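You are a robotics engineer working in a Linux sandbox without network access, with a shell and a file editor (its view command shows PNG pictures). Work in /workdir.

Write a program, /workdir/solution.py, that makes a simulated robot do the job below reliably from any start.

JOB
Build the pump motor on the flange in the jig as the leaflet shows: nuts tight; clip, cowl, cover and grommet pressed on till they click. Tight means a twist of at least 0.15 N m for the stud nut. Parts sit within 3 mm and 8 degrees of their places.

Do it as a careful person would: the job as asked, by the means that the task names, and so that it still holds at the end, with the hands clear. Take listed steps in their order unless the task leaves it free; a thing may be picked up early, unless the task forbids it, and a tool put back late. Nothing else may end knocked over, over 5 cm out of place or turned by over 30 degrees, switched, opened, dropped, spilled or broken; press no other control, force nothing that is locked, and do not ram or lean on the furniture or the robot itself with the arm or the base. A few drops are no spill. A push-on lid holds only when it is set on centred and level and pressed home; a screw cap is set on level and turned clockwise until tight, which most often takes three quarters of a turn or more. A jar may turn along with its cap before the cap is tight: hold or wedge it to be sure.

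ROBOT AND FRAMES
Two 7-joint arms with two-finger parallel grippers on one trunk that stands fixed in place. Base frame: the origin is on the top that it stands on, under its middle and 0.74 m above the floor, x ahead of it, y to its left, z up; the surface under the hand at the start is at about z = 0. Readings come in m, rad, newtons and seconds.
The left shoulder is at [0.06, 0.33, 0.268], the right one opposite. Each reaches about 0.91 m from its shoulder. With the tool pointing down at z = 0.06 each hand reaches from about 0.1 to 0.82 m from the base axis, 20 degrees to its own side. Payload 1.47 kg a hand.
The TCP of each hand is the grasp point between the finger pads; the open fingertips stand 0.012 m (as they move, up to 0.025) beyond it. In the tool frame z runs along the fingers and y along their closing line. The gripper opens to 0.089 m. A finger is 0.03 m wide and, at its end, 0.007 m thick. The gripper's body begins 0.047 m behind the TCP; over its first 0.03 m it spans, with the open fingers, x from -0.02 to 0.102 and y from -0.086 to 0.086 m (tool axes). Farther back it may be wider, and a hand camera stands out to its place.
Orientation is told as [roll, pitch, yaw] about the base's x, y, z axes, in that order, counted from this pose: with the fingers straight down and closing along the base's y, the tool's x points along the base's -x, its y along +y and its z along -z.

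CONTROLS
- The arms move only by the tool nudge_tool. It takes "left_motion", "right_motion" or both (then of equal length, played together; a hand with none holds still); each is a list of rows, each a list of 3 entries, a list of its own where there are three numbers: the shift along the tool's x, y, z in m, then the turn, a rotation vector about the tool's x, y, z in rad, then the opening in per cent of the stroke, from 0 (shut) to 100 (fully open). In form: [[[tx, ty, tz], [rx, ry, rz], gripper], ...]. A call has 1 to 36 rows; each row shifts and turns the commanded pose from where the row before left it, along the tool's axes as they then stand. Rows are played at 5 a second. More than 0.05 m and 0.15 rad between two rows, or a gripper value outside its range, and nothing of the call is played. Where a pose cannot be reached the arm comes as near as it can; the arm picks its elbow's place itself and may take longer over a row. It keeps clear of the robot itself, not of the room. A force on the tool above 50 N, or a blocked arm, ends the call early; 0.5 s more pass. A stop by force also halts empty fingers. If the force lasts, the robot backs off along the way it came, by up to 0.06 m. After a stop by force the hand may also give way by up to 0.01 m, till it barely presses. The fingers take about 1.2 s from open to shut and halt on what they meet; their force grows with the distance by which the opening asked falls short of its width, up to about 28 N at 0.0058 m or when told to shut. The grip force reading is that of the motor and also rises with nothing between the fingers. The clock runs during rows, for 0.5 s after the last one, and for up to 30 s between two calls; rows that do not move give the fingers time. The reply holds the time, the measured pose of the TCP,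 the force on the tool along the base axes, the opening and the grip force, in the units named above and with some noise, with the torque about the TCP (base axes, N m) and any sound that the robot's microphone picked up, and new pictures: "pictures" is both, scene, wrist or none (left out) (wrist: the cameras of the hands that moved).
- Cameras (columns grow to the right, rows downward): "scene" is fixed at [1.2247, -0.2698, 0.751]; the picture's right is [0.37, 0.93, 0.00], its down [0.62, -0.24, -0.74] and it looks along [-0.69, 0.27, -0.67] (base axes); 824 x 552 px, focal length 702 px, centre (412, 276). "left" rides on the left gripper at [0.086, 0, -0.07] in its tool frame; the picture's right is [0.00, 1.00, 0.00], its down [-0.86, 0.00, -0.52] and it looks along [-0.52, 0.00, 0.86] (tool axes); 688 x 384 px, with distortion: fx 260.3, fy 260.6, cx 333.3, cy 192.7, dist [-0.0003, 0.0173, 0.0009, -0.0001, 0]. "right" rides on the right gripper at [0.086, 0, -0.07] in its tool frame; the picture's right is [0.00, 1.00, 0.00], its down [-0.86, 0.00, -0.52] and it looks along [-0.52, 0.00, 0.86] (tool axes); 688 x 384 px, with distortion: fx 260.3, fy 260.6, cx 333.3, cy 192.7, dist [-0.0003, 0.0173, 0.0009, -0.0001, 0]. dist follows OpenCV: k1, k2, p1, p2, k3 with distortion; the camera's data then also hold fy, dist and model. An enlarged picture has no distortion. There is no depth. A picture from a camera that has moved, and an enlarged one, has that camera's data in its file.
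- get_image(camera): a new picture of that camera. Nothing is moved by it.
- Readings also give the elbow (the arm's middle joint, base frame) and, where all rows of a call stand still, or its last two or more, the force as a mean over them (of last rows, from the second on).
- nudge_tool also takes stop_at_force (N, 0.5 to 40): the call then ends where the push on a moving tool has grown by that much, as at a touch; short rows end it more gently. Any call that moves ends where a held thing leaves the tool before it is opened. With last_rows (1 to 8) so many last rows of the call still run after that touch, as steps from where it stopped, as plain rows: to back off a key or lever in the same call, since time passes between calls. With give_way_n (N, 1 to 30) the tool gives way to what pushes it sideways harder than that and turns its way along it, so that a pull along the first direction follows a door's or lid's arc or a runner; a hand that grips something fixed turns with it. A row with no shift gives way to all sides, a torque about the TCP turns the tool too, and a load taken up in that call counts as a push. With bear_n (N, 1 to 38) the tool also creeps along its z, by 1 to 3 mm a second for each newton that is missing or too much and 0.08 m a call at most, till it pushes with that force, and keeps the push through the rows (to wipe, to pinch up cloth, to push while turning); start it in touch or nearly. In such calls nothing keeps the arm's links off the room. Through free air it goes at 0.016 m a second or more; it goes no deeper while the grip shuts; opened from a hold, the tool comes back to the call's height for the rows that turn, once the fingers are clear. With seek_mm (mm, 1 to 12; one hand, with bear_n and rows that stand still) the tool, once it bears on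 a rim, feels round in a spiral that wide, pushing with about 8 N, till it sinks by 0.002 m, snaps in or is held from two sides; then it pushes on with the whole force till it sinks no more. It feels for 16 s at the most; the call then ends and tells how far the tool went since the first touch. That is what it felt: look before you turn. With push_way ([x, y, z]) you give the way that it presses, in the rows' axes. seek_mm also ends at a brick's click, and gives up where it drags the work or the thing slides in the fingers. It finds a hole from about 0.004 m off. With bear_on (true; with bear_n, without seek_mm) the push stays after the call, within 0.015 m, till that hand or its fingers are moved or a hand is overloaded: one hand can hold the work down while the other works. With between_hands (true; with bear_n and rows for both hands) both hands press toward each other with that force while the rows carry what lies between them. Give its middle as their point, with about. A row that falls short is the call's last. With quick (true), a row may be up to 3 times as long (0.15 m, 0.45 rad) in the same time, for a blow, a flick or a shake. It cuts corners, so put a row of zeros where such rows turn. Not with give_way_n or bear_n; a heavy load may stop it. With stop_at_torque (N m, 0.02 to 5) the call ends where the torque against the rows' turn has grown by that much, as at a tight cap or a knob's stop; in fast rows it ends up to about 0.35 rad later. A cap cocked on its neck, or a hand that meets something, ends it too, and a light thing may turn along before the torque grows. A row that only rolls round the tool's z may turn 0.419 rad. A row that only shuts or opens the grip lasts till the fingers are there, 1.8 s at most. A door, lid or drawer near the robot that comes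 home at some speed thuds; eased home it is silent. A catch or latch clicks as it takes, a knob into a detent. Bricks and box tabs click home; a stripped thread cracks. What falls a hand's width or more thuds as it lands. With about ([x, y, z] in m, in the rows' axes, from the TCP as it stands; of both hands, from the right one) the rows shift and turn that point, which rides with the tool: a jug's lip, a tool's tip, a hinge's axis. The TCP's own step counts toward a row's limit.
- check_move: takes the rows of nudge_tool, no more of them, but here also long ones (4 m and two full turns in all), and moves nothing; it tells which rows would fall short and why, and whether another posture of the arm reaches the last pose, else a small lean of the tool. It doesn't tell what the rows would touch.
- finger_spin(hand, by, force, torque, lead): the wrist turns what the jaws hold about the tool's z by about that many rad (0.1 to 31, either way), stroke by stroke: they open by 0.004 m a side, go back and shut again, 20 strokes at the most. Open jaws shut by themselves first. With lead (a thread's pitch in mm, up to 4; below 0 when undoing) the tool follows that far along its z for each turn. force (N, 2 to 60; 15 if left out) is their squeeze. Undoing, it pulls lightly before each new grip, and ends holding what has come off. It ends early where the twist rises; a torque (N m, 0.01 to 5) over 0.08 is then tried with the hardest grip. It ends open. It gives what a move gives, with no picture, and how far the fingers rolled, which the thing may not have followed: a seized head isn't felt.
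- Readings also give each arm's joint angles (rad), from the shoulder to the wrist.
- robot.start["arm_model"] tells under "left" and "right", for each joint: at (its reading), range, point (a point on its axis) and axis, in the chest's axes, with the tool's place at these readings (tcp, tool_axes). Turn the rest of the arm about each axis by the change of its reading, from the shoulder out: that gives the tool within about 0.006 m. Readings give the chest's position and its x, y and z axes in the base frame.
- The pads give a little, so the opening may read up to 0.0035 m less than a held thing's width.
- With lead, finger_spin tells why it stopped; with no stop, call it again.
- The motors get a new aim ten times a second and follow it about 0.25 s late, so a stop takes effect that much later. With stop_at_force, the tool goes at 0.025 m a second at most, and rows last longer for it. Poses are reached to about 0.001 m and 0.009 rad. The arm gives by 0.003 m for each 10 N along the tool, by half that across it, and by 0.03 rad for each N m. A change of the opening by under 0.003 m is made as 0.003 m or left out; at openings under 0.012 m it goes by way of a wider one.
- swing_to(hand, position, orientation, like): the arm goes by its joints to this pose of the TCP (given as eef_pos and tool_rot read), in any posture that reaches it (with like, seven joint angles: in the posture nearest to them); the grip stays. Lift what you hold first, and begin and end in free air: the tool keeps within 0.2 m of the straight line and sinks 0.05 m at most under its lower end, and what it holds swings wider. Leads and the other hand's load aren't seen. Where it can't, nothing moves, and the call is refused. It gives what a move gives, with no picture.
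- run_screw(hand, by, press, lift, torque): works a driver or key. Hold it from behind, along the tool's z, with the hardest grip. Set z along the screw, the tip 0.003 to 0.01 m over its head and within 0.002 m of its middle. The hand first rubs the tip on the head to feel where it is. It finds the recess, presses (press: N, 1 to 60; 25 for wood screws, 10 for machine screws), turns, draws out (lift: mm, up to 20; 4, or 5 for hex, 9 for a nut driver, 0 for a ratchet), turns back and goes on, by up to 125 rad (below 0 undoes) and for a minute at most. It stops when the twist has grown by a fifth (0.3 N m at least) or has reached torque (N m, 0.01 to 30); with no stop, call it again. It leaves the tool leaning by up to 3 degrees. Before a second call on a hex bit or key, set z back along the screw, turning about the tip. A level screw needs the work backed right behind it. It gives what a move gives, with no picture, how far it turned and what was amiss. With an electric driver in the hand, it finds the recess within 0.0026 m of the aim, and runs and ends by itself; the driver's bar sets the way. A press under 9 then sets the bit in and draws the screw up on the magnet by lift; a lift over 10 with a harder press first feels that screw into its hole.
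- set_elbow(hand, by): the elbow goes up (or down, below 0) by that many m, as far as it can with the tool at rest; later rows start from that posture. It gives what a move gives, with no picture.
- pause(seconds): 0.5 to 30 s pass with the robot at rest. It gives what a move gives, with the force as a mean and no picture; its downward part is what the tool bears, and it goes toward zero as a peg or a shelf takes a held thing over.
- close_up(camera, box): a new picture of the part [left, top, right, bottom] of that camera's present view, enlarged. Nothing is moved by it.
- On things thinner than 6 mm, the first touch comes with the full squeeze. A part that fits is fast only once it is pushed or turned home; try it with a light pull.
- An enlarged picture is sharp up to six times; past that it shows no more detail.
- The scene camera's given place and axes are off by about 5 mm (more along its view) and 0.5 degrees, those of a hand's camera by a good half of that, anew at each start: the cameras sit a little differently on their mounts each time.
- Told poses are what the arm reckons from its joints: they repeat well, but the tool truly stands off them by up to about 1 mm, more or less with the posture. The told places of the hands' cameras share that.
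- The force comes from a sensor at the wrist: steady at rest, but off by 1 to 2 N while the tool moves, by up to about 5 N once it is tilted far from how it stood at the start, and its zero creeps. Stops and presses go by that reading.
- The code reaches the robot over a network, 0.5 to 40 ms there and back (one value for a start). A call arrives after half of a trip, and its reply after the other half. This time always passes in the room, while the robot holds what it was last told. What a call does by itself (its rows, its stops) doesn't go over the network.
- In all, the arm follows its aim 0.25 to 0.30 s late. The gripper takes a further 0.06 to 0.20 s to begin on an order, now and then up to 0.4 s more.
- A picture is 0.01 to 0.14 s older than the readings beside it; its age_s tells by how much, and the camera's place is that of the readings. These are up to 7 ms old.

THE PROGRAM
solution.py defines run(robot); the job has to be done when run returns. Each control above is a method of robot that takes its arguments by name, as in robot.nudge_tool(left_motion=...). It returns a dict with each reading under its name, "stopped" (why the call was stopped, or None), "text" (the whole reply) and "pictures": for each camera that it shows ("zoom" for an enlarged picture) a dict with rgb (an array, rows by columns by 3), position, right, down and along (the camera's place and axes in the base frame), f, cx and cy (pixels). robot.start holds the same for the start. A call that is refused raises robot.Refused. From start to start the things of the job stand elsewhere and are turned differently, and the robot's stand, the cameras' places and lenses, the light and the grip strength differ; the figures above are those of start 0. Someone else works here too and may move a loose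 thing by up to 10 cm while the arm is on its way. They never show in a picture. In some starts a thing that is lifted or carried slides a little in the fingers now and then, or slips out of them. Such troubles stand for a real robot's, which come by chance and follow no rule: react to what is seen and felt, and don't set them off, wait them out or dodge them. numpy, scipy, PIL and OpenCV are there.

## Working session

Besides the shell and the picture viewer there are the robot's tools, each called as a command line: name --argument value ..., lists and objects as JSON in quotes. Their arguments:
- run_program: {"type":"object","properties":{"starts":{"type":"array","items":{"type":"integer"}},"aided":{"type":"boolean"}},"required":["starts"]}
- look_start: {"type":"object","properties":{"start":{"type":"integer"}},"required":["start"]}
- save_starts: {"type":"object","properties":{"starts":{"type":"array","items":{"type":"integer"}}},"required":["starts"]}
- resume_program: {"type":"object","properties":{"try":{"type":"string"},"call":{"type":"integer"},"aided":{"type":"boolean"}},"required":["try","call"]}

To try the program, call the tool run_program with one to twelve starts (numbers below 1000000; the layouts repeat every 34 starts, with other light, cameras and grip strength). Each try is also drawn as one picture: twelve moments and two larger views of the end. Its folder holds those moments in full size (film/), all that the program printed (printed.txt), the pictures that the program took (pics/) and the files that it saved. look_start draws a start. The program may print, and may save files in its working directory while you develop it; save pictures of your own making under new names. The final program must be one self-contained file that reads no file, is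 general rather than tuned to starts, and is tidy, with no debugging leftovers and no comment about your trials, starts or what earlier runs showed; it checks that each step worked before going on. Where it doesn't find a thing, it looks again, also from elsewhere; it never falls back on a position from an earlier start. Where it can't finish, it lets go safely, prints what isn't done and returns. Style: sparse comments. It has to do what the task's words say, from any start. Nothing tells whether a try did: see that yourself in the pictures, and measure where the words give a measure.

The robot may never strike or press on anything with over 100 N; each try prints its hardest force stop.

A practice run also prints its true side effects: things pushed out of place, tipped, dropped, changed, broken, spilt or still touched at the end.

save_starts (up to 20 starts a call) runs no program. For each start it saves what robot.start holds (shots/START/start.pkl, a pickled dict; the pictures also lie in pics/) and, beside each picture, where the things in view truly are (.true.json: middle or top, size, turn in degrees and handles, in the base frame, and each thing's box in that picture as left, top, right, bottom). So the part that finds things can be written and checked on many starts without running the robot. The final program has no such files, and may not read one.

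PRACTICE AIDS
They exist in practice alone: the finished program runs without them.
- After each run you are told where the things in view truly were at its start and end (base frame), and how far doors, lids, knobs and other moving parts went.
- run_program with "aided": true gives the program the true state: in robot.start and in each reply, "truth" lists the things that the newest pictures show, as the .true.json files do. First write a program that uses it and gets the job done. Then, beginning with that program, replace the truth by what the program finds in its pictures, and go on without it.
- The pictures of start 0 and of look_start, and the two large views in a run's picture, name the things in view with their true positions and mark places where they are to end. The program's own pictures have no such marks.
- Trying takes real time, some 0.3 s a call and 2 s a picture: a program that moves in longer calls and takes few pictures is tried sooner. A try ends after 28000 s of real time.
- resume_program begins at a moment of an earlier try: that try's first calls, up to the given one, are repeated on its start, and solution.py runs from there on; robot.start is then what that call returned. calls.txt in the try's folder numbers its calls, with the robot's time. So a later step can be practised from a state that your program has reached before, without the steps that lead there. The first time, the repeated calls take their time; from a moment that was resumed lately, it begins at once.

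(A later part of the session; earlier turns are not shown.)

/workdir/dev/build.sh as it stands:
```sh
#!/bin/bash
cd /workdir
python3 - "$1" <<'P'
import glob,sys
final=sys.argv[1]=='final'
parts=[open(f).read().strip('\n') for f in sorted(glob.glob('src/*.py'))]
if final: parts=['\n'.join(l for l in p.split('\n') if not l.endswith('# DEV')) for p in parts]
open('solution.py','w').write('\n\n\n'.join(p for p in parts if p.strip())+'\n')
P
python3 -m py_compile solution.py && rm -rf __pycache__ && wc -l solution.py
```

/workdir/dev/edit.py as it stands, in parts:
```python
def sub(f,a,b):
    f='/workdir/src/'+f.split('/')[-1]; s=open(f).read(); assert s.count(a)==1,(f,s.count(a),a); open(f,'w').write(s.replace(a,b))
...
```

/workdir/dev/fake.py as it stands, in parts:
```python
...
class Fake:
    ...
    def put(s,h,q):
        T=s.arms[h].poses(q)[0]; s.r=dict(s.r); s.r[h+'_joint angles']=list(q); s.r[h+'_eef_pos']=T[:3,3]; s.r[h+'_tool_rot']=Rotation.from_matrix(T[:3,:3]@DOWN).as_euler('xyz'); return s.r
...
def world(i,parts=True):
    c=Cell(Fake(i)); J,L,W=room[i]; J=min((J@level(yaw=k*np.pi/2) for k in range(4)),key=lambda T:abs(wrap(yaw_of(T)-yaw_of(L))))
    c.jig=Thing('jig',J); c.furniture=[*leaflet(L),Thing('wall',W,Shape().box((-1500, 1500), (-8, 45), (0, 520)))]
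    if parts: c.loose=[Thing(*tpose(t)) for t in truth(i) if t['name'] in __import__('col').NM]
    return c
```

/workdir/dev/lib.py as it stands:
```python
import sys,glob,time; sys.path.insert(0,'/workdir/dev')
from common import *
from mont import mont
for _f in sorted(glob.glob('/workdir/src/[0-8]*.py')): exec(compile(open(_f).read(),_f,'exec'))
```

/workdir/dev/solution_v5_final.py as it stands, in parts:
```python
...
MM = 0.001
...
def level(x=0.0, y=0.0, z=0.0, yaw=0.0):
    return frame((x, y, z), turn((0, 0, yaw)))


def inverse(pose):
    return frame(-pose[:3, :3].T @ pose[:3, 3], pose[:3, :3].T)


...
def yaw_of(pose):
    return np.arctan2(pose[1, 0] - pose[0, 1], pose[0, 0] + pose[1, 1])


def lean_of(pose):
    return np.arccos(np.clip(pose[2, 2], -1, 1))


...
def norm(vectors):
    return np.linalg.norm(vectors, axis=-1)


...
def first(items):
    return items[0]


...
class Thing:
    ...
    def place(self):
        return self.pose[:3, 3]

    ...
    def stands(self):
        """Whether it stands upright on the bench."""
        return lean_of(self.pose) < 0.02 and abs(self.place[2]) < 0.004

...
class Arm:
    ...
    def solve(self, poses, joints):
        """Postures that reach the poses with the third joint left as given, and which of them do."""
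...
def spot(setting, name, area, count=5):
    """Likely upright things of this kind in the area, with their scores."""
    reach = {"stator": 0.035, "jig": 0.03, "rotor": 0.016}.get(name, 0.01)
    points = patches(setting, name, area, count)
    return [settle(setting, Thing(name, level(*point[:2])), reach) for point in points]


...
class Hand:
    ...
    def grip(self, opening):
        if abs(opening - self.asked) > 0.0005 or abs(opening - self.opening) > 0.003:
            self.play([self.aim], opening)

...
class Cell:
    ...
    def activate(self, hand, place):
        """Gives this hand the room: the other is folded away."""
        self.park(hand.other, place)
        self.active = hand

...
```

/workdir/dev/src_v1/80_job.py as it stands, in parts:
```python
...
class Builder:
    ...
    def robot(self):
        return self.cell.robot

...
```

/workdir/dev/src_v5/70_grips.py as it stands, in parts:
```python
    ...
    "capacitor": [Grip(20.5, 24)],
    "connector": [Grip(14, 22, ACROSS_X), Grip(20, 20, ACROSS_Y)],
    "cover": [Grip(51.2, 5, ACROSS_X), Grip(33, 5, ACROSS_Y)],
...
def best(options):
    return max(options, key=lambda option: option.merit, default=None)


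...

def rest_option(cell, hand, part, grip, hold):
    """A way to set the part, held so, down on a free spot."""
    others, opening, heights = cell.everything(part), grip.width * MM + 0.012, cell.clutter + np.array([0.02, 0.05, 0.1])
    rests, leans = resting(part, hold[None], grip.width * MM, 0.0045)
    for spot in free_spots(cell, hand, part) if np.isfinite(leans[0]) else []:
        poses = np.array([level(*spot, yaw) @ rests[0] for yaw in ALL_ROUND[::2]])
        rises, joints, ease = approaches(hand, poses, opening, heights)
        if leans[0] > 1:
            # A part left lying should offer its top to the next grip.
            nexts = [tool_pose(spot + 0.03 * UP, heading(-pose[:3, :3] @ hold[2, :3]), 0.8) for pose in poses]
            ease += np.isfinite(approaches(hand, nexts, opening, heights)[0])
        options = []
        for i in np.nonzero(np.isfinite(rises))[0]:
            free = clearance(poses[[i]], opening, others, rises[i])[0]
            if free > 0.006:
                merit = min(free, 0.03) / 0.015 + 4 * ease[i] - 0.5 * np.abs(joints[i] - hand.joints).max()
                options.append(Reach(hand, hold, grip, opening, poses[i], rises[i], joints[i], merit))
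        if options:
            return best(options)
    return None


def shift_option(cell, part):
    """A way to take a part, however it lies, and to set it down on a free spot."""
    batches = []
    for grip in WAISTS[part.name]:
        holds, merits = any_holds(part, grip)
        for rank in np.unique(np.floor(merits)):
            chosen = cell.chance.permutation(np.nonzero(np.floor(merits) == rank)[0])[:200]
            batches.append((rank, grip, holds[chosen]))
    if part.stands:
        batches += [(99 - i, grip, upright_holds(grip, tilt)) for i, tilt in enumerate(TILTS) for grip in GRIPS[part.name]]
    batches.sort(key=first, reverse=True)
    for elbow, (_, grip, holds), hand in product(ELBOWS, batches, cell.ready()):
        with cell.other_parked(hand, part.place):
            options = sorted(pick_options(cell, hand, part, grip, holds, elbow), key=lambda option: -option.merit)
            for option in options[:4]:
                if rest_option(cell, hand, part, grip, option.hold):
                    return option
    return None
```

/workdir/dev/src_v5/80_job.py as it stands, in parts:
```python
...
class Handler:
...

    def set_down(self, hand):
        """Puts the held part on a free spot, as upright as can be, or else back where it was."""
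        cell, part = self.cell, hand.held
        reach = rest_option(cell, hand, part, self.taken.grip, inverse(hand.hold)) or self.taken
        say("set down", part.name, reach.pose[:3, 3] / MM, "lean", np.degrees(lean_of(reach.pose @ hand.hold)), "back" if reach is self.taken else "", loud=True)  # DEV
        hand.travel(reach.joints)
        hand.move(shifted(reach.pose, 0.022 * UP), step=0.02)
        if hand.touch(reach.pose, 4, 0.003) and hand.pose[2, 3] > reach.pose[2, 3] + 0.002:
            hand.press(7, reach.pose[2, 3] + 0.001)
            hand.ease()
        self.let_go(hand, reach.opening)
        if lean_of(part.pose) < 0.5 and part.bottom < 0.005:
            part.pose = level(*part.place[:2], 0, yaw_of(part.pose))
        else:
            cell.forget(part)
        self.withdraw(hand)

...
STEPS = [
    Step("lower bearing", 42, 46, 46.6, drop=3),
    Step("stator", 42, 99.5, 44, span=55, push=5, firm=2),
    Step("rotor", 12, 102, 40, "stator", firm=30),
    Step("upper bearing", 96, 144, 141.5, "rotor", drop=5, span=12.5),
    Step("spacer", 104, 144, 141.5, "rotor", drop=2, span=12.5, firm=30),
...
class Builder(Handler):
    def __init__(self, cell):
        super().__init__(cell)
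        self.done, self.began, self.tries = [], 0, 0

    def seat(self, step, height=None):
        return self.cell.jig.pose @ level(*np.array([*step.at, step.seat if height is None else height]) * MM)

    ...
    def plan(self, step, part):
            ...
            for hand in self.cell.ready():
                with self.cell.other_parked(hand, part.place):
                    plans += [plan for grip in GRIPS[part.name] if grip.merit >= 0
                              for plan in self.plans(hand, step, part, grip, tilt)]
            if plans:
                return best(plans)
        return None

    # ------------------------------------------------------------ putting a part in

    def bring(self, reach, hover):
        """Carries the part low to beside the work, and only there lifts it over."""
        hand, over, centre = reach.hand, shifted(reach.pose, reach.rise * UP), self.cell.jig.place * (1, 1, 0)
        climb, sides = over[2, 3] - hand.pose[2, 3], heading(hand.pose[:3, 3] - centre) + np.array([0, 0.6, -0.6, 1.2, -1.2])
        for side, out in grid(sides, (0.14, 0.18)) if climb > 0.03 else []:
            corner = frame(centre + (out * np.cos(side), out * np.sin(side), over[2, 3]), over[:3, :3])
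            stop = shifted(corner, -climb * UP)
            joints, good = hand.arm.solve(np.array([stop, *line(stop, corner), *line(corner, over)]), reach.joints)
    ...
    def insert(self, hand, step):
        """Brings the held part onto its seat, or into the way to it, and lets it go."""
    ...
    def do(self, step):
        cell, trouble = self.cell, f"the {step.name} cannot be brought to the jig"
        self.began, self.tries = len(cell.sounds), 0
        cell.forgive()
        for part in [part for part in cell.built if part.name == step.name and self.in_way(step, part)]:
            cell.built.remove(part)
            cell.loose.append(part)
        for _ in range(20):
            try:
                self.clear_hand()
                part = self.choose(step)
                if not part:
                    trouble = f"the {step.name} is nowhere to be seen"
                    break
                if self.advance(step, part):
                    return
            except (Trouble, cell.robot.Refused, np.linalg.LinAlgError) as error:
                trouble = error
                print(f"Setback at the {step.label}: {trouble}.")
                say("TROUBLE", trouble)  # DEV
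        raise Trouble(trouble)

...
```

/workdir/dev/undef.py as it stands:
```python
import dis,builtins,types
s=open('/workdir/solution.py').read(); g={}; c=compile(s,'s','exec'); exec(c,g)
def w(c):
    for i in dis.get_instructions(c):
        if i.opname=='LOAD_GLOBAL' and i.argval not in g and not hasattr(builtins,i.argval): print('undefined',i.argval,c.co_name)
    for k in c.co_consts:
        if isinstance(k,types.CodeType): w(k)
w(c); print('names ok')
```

```bash
cd /workdir && grep -n "rest_option" src/*.py dev/t*.py && python3 - <<'P'
import sys; sys.path.insert(0,'dev')
from edit import sub
sub('70_grips.py','''def rest_option(cell, hand, part, grip, hold):
    """A way to set the part, held so, down on a free spot."""''','''def rest_options(cell, hand, part, grip, hold):
    """Ways to set the part, held so, down on a free spot, the best first."""''')
sub('70_grips.py','''        if options:
            return best(options)
    return None


def shift_option''','''        yield from sorted(options, key=lambda option: -option.merit)[:4:2]


def shift_option''')
sub('70_grips.py','''if rest_option(cell, hand, part, grip, option.hold):''','''if any(rest_options(cell, hand, part, grip, option.hold)):''')
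sub('80_job.py','''    def set_down(self, hand):
        """Puts the held part on a free spot, as upright as can be, or else back where it was."""
        cell, part = self.cell, hand.held
        reach = rest_option(cell, hand, part, self.taken.grip, inverse(hand.hold)) or self.taken
''','''    def handy(self, part):
        """Whether the work can go on with the part where it stands."""
        return True

    def resting_place(self, hand):
        """A way to leave the held part on a handy spot, or else on any free one, or else where it was."""
        part, others = hand.held, []
        for reach in rest_options(self.cell, hand, part, self.taken.grip, inverse(hand.hold)):
            pose = reach.pose @ hand.hold
            hand.held, part.pose = None, level(*pose[:2, 3], 0, yaw_of(pose))
            try:
                if lean_of(pose) > 0.8 or self.handy(part):
                    return reach
            finally:
                hand.held, part.pose = part, hand.pose @ hand.hold
            others.append(reach)
        return others[self.cell.chance.integers(len(others))] if others else self.taken

    def set_down(self, hand):
        """Puts the held part down, as upright as can be."""
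        cell, part, reach = self.cell, hand.held, self.resting_place(hand)
''')
sub('80_job.py','''        self.done, self.began, self.tries = [], 0, 0
''','''        self.done, self.step, self.began, self.tries = [], STEPS[0], 0, 0
''')
sub('80_job.py','''    # ------------------------------------------------------------ putting a part in
''','''    def handy(self, part):
        return part.name != self.step.name or self.plan(self.step, part) is not None

    # ------------------------------------------------------------ putting a part in
''')
sub('80_job.py','''        self.began, self.tries = len(cell.sounds), 0
''','''        self.step, self.began, self.tries = step, len(cell.sounds), 0
''')
P
dev/build.sh; cat > dev/t24.py <<'P'
from fake import *
for i in map(int,sys.argv[1:]):
    c=world(i); b=Builder(c); out=[]; t=time.time(); n=0
    for h in c.hands: h.calibrated=True
    c.activate(c.hands[0],c.jig.place); c.activate(c.hands[1],c.jig.place)
    for st in STEPS:
        if st.label.startswith('tight'): continue
        ps=sorted([p for p in c.loose if p.name==st.name],key=lambda p:norm(p.place-c.jig.place))
        if not ps: c.built.append(Thing(st.name,b.seat(st))); continue
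        p=ps[0]; b.step=st
        r=(b.plan(st,p) or shift_option(c,p)) if st.name in ('stator','rotor','shield','cowl','connector','cover','clip') else None
        if r:
            h=r.hand
            try:
                c.activate(h,p.place); q=h.arm.solve(r.pose[None],r.joints)[0][0]; c.readings=c.robot.put(h.side,q)
                h.held,h.hold,h.width=p,inverse(h.pose)@p.pose,r.grip.width*MM; b.taken=r
                c.readings=c.robot.put(h.side,r.joints); p.pose=h.pose@h.hold; h.aim=h.pose
                calls=[]; hd=b.handy; b.handy=lambda part:(calls.append(hd(part)),calls[-1])[1]
                t1=time.time(); g=b.resting_place(h); del b.handy; n+=1
                assert h.held is p
                if calls!=[True]: out.append('%s %d %s %.0fs %s'%(st.name,len(calls),calls[-1:] ,time.time()-t1,g.pose[:2,3].round(2)))
                h.held=None
            except Trouble as e: out.append(str(e)); h.held=None
        c.loose.remove(p); p.pose=b.seat(st); c.built.append(p)
    print(i,'%.0fs'%(time.time()-t),n,out,flush=True)
P
cd dev; (timeout 560 python3 t24.py 30 $(seq 0 2 28) 32 > /tmp/a.txt 2>&1 &); timeout 560 python3 t24.py $(seq 1 2 33) > /tmp/b.txt 2>&1; sleep 8; cat /tmp/a.txt /tmp/b.txt | cut -c1-250
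```

```text
src/70_grips.py:181:def rest_option(cell, hand, part, grip, hold):
src/70_grips.py:218:                if rest_option(cell, hand, part, grip, option.hold):
src/80_job.py:114:        reach = rest_option(cell, hand, part, self.taken.grip, inverse(hand.hold)) or self.taken
2531 solution.py
30 11s 7 ['stator 0 [] 0s [ 0.43 -0.01]']
0 43s 7 []
2 8s 7 []
4 9s 7 []
6 14s 7 []
8 10s 7 []
10 10s 7 []
12 16s 7 []
14 15s 7 []
16 10s 7 []
18 9s 7 []
20 10s 7 []
22 10s 7 []
24 10s 7 []
1 11s 7 []
3 10s 7 []
5 15s 7 []
7 11s 7 []
9 10s 7 []
11 10s 7 []
13 16s 7 []
15 8s 7 []
17 9s 7 []
19 10s 7 []
21 11s 7 []
23 11s 7 []
25 9s 7 []
27 10s 7 []
29 9s 7 []
31 21s 7 []
33 12s 7 []
```

```bash
cd /workdir && tail -3 /tmp/a.txt; cat > dev/t25.py <<'P'
from fake import *
rng=np.random.default_rng(int(sys.argv[1]))
def converge(c,b,st,p):
    trail=[]
    for k in range(5):
        if k and b.plan(st,p): return trail
        r=shift_option(c,p)
        if not r: return trail+['STUCK']
        h=r.hand; c.activate(h,p.place); q=h.arm.solve(r.pose[None],r.joints)[0][0]; c.readings=c.robot.put(h.side,q)
        h.held,h.hold,h.width=p,inverse(h.pose)@p.pose,r.grip.width*MM; b.taken=r
        c.readings=c.robot.put(h.side,r.joints); p.pose=h.pose@h.hold; h.aim=h.pose
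        t1=time.time(); g=b.resting_place(h); h.held=None; P=g.pose@h.hold; p.pose=level(*P[:2,3],0,yaw_of(P))
        c.readings=c.robot.put(h.side,g.joints); h.aim=h.pose
        trail.append('%s %s y%.0f %.0fs%s'%(h.side[0],p.place[:2].round(2),np.degrees(yaw_of(P)),time.time()-t1,' back'*(g is r)))
    return trail+['LOOP']
for i in map(int,sys.argv[1:]):
    for pose in ([None,level(.2,.226,0,-np.pi/2)] if i==30 else [None]):
        c=world(i); b=Builder(c); b.step=st=STEPS[1]
        for h in c.hands: h.calibrated=True
        c.activate(c.hands[0],c.jig.place); c.activate(c.hands[1],c.jig.place)
        ps=[p for p in c.loose if p.name=='stator']
        if not ps: continue
        p=ps[0]
        if pose is not None: p.pose=pose
        try: print(i,converge(c,b,st,p),flush=True)
        except Trouble as e: print(i,e,flush=True)
P
cd dev; (timeout 400 python3 t25.py 30 $(seq 0 2 28) 32 > /tmp/a.txt 2>&1 &); timeout 400 python3 t25.py $(seq 1 2 33) > /tmp/b.txt 2>&1; sleep 25; cat /tmp/a.txt /tmp/b.txt | cut -c1-250
```

```text
22 10s 7 []
24 10s 7 []
26 21s 7 []
30 ['r [ 0.65 -0.22] y-90 0s']
30 ['r [ 0.65 -0.22] y150 7s']
0 ['r [0.25 0.13] y30 0s']
2 ['r [0.3  0.03] y-150 0s']
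4 ['r [0.22 0.  ] y60 0s']
6 ['r [0.25 0.05] y-120 0s']
8 ['r [0.2  0.18] y-150 0s']
10 ['l [0.57 0.33] y-150 0s']
12 ['l [0.57 0.23] y30 0s']
14 ['r [0.28 0.15] y-30 0s']
1 ['l [0.57 0.33] y-60 0s']
3 ['r [0.2  0.28] y30 0s']
5 ['r [0.2 0.1] y90 0s']
7 ['r [0.23 0.1 ] y120 0s']
9 ['r [0.2 0.1] y0 1s']
11 ['r [0.2  0.08] y-30 0s']
13 ['r [0.35 0.15] y-30 0s']
15 ['r [0.2  0.15] y-30 0s']
17 ['r [0.28 0.1 ] y-150 0s']
19 ['r [0.2  0.13] y30 0s']
21 ['r [0.22 0.13] y-90 0s']
23 ['r [0.22 0.18] y30 0s']
25 ['l [0.6 0.2] y120 0s']
27 ['r [0.3  0.05] y-60 0s']
29 ['r [0.25 0.03] y30 0s']
31 ['r [0.22 0.05] y0 0s']
33 ['r [0.2  0.08] y180 0s']
```

```bash
cd /workdir && sleep 20; tail -9 /tmp/a.txt | cut -c1-200; pkill -f t24.py; pkill -f t25.py; dev/build.sh && cat >> solution.py <<'P'
STEPS = STEPS[:3]
_plan, _seen = Builder.plan, set()
def _forced(self, step, part):
    if step.name not in _seen:
        _seen.add(step.name)
        return None
    return _plan(self, step, part)
Builder.plan = _forced
P
```

```text
14 ['r [0.28 0.15] y-30 0s']
16 ['r [ 0.2  -0.02] y90 0s']
18 ['r [0.25 0.15] y0 0s']
20 ['r [ 0.45 -0.3 ] y180 0s']
22 ['r [ 0.6  -0.15] y0 0s']
24 ['r [0.25 0.13] y0 0s']
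26 ['r [0.2 0.1] y90 0s']
28 ['r [0.28 0.13] y120 0s']
32 ['r [0.2  0.13] y-90 0s']
2531 solution.py
```

run_program --starts '[132]' --aided true

```text
start 132: the program ran to its end; ended at 292 s after 261 calls; force stops 0; side effects: none; picture: runs/057_start132/film.png
truly, at the start (base frame, m): motor bearing middle [0.41, -0.352, 0.004], turned -72.0 degrees; motor stator middle [0.451, 0.021, 0.03], turned -37.0 degrees; motor rotor middle [0.236, 0.058, 0.066], turned 141.0 degrees; motor bearing middle [0.128, 0.097, 0.004], turned 150.0 degrees; bearing spacer middle [0.281, -0.153, 0.004], turned -101.0 degrees; rear shield middle [0.489, -0.236, 0.01], turned -20.0 degrees; dust seal middle [0.307, 0.124, 0.004], turned -109.0 degrees; motor fan middle [0.6, -0.356, 0.006], turned -78.0 degrees; motor capacitor middle [0.193, -0.064, 0.019], turned -169.0 degrees; connector block middle [0.108, 0.043, 0.018], turned -137.0 degrees; stud nut middle [0.127, -0.069, 0.007], turned -22.0 degrees; stud nut middle [0.344, -0.382, 0.007], turned 137.0 degrees; fan clip middle [0.622, -0.091, 0.006], turned 90.0 degrees; motor cowl middle [0.246, -0.311, 0.023], turned 65.0 degrees; box cover middle [0.159, -0.124, 0.013], turned -139.0 degrees; cable grommet middle [0.403, -0.169, 0.008], turned 144.0 degrees
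truly, at the end (base frame, m): motor bearing middle [0.41, -0.352, 0.004], turned -72.0 degrees; motor stator middle [0.34, -0.084, 0.072], turned -45.0 degrees; motor rotor middle [0.354, -0.071, 0.078], turned 98.0 degrees; motor bearing middle [0.354, -0.071, 0.046], turned 58.0 degrees; bearing spacer middle [0.281, -0.153, 0.004], turned -101.0 degrees; rear shield middle [0.489, -0.236, 0.01], turned -20.0 degrees; dust seal middle [0.307, 0.124, 0.004], turned -109.0 degrees; motor fan middle [0.6, -0.356, 0.006], turned -78.0 degrees; motor capacitor middle [0.193, -0.064, 0.019], turned -169.0 degrees; connector block middle [0.108, 0.043, 0.018], turned -137.0 degrees; stud nut middle [0.127, -0.069, 0.007], turned -22.0 degrees; stud nut middle [0.156, -0.02, 0.007], turned 99.0 degrees; stud nut middle [0.344, -0.382, 0.007], turned 137.0 degrees; fan clip middle [0.622, -0.091, 0.006], turned 90.0 degrees; motor cowl middle [0.246, -0.311, 0.023], turned 65.0 degrees; box cover middle [0.159, -0.124, 0.013], turned -139.0 degrees
[64 66s] survey []
[64 66s] shift bearing right tilt 0.0 26 3
[77 80s] set down bearing [199.07 150.4   28.16] lean 0.0 
[120 125s]   pressed bearing 44.61 -> 41.91 of 42 force 25.0 []
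[122 129s] shift stator right tilt 0.0 62 49.5
[135 143s] set down stator [200.22 225.13  69.7 ] lean 0.0 
[189 221s]   pressed stator 41.75 -> 41.85 of 42 force 2.1 []
[190 223s] shift rotor right tilt 0.0 9.6 104
[205 237s] set down rotor [199.61  99.86 128.84] lean 0.0 
[225 269s] examine rotor [170.28 102.13  21.89] score 0.49 [200.72 100.25  66.6 ] lean 0.12 bottom 0.59
[258 315s]   pressed rotor 11.79 -> 11.69 of 12 force 9.8 []
The pump motor is built.
[261 319s] END 291.7
```

```bash
cd /workdir && dev/build.sh final && python3 dev/undef.py; grep -n -E "DEV|open\(|pickle|/workdir|truth|_forced" solution.py; diff dev/solution_v5_final.py solution.py; cp solution.py dev/solution_v6_final.py; rm -rf dev/src_v6; cp -r src dev/src_v6; md5sum solution.py
```

```text
2460 solution.py
names ok
1847,1848c1847,1848
< def rest_option(cell, hand, part, grip, hold):
<     """A way to set the part, held so, down on a free spot."""
---
> def rest_options(cell, hand, part, grip, hold):
>     """Ways to set the part, held so, down on a free spot, the best first."""
1864,1866c1864
<         if options:
<             return best(options)
<     return None
---
>         yield from sorted(options, key=lambda option: -option.merit)[:4:2]
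1884c1882
<                 if rest_option(cell, hand, part, grip, option.hold):
---
>                 if any(rest_options(cell, hand, part, grip, option.hold)):
1995a1994,2011
>     def handy(self, part):
>         """Whether the work can go on with the part where it stands."""
>         return True
> 
>     def resting_place(self, hand):
>         """A way to leave the held part on a handy spot, or else on any free one, or else where it was."""
>         part, others = hand.held, []
>         for reach in rest_options(self.cell, hand, part, self.taken.grip, inverse(hand.hold)):
>             pose = reach.pose @ hand.hold
>             hand.held, part.pose = None, level(*pose[:2, 3], 0, yaw_of(pose))
>             try:
>                 if lean_of(pose) > 0.8 or self.handy(part):
>                     return reach
>             finally:
>                 hand.held, part.pose = part, hand.pose @ hand.hold
>             others.append(reach)
>         return others[self.cell.chance.integers(len(others))] if others else self.taken
> 
1997,1999c2013,2014
<         """Puts the held part on a free spot, as upright as can be, or else back where it was."""
<         cell, part = self.cell, hand.held
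<         reach = rest_option(cell, hand, part, self.taken.grip, inverse(hand.hold)) or self.taken
---
>         """Puts the held part down, as upright as can be."""
>         cell, part, reach = self.cell, hand.held, self.resting_place(hand)
2094c2109
<         self.done, self.began, self.tries = [], 0, 0
---
>         self.done, self.step, self.began, self.tries = [], STEPS[0], 0, 0
2167a2183,2185
>     def handy(self, part):
>         return part.name != self.step.name or self.plan(self.step, part) is not None
> 
2385c2403
<         self.began, self.tries = len(cell.sounds), 0
---
>         self.step, self.began, self.tries = step, len(cell.sounds), 0
1ac0646dd407dc34e45edca9c8482394  solution.py
```

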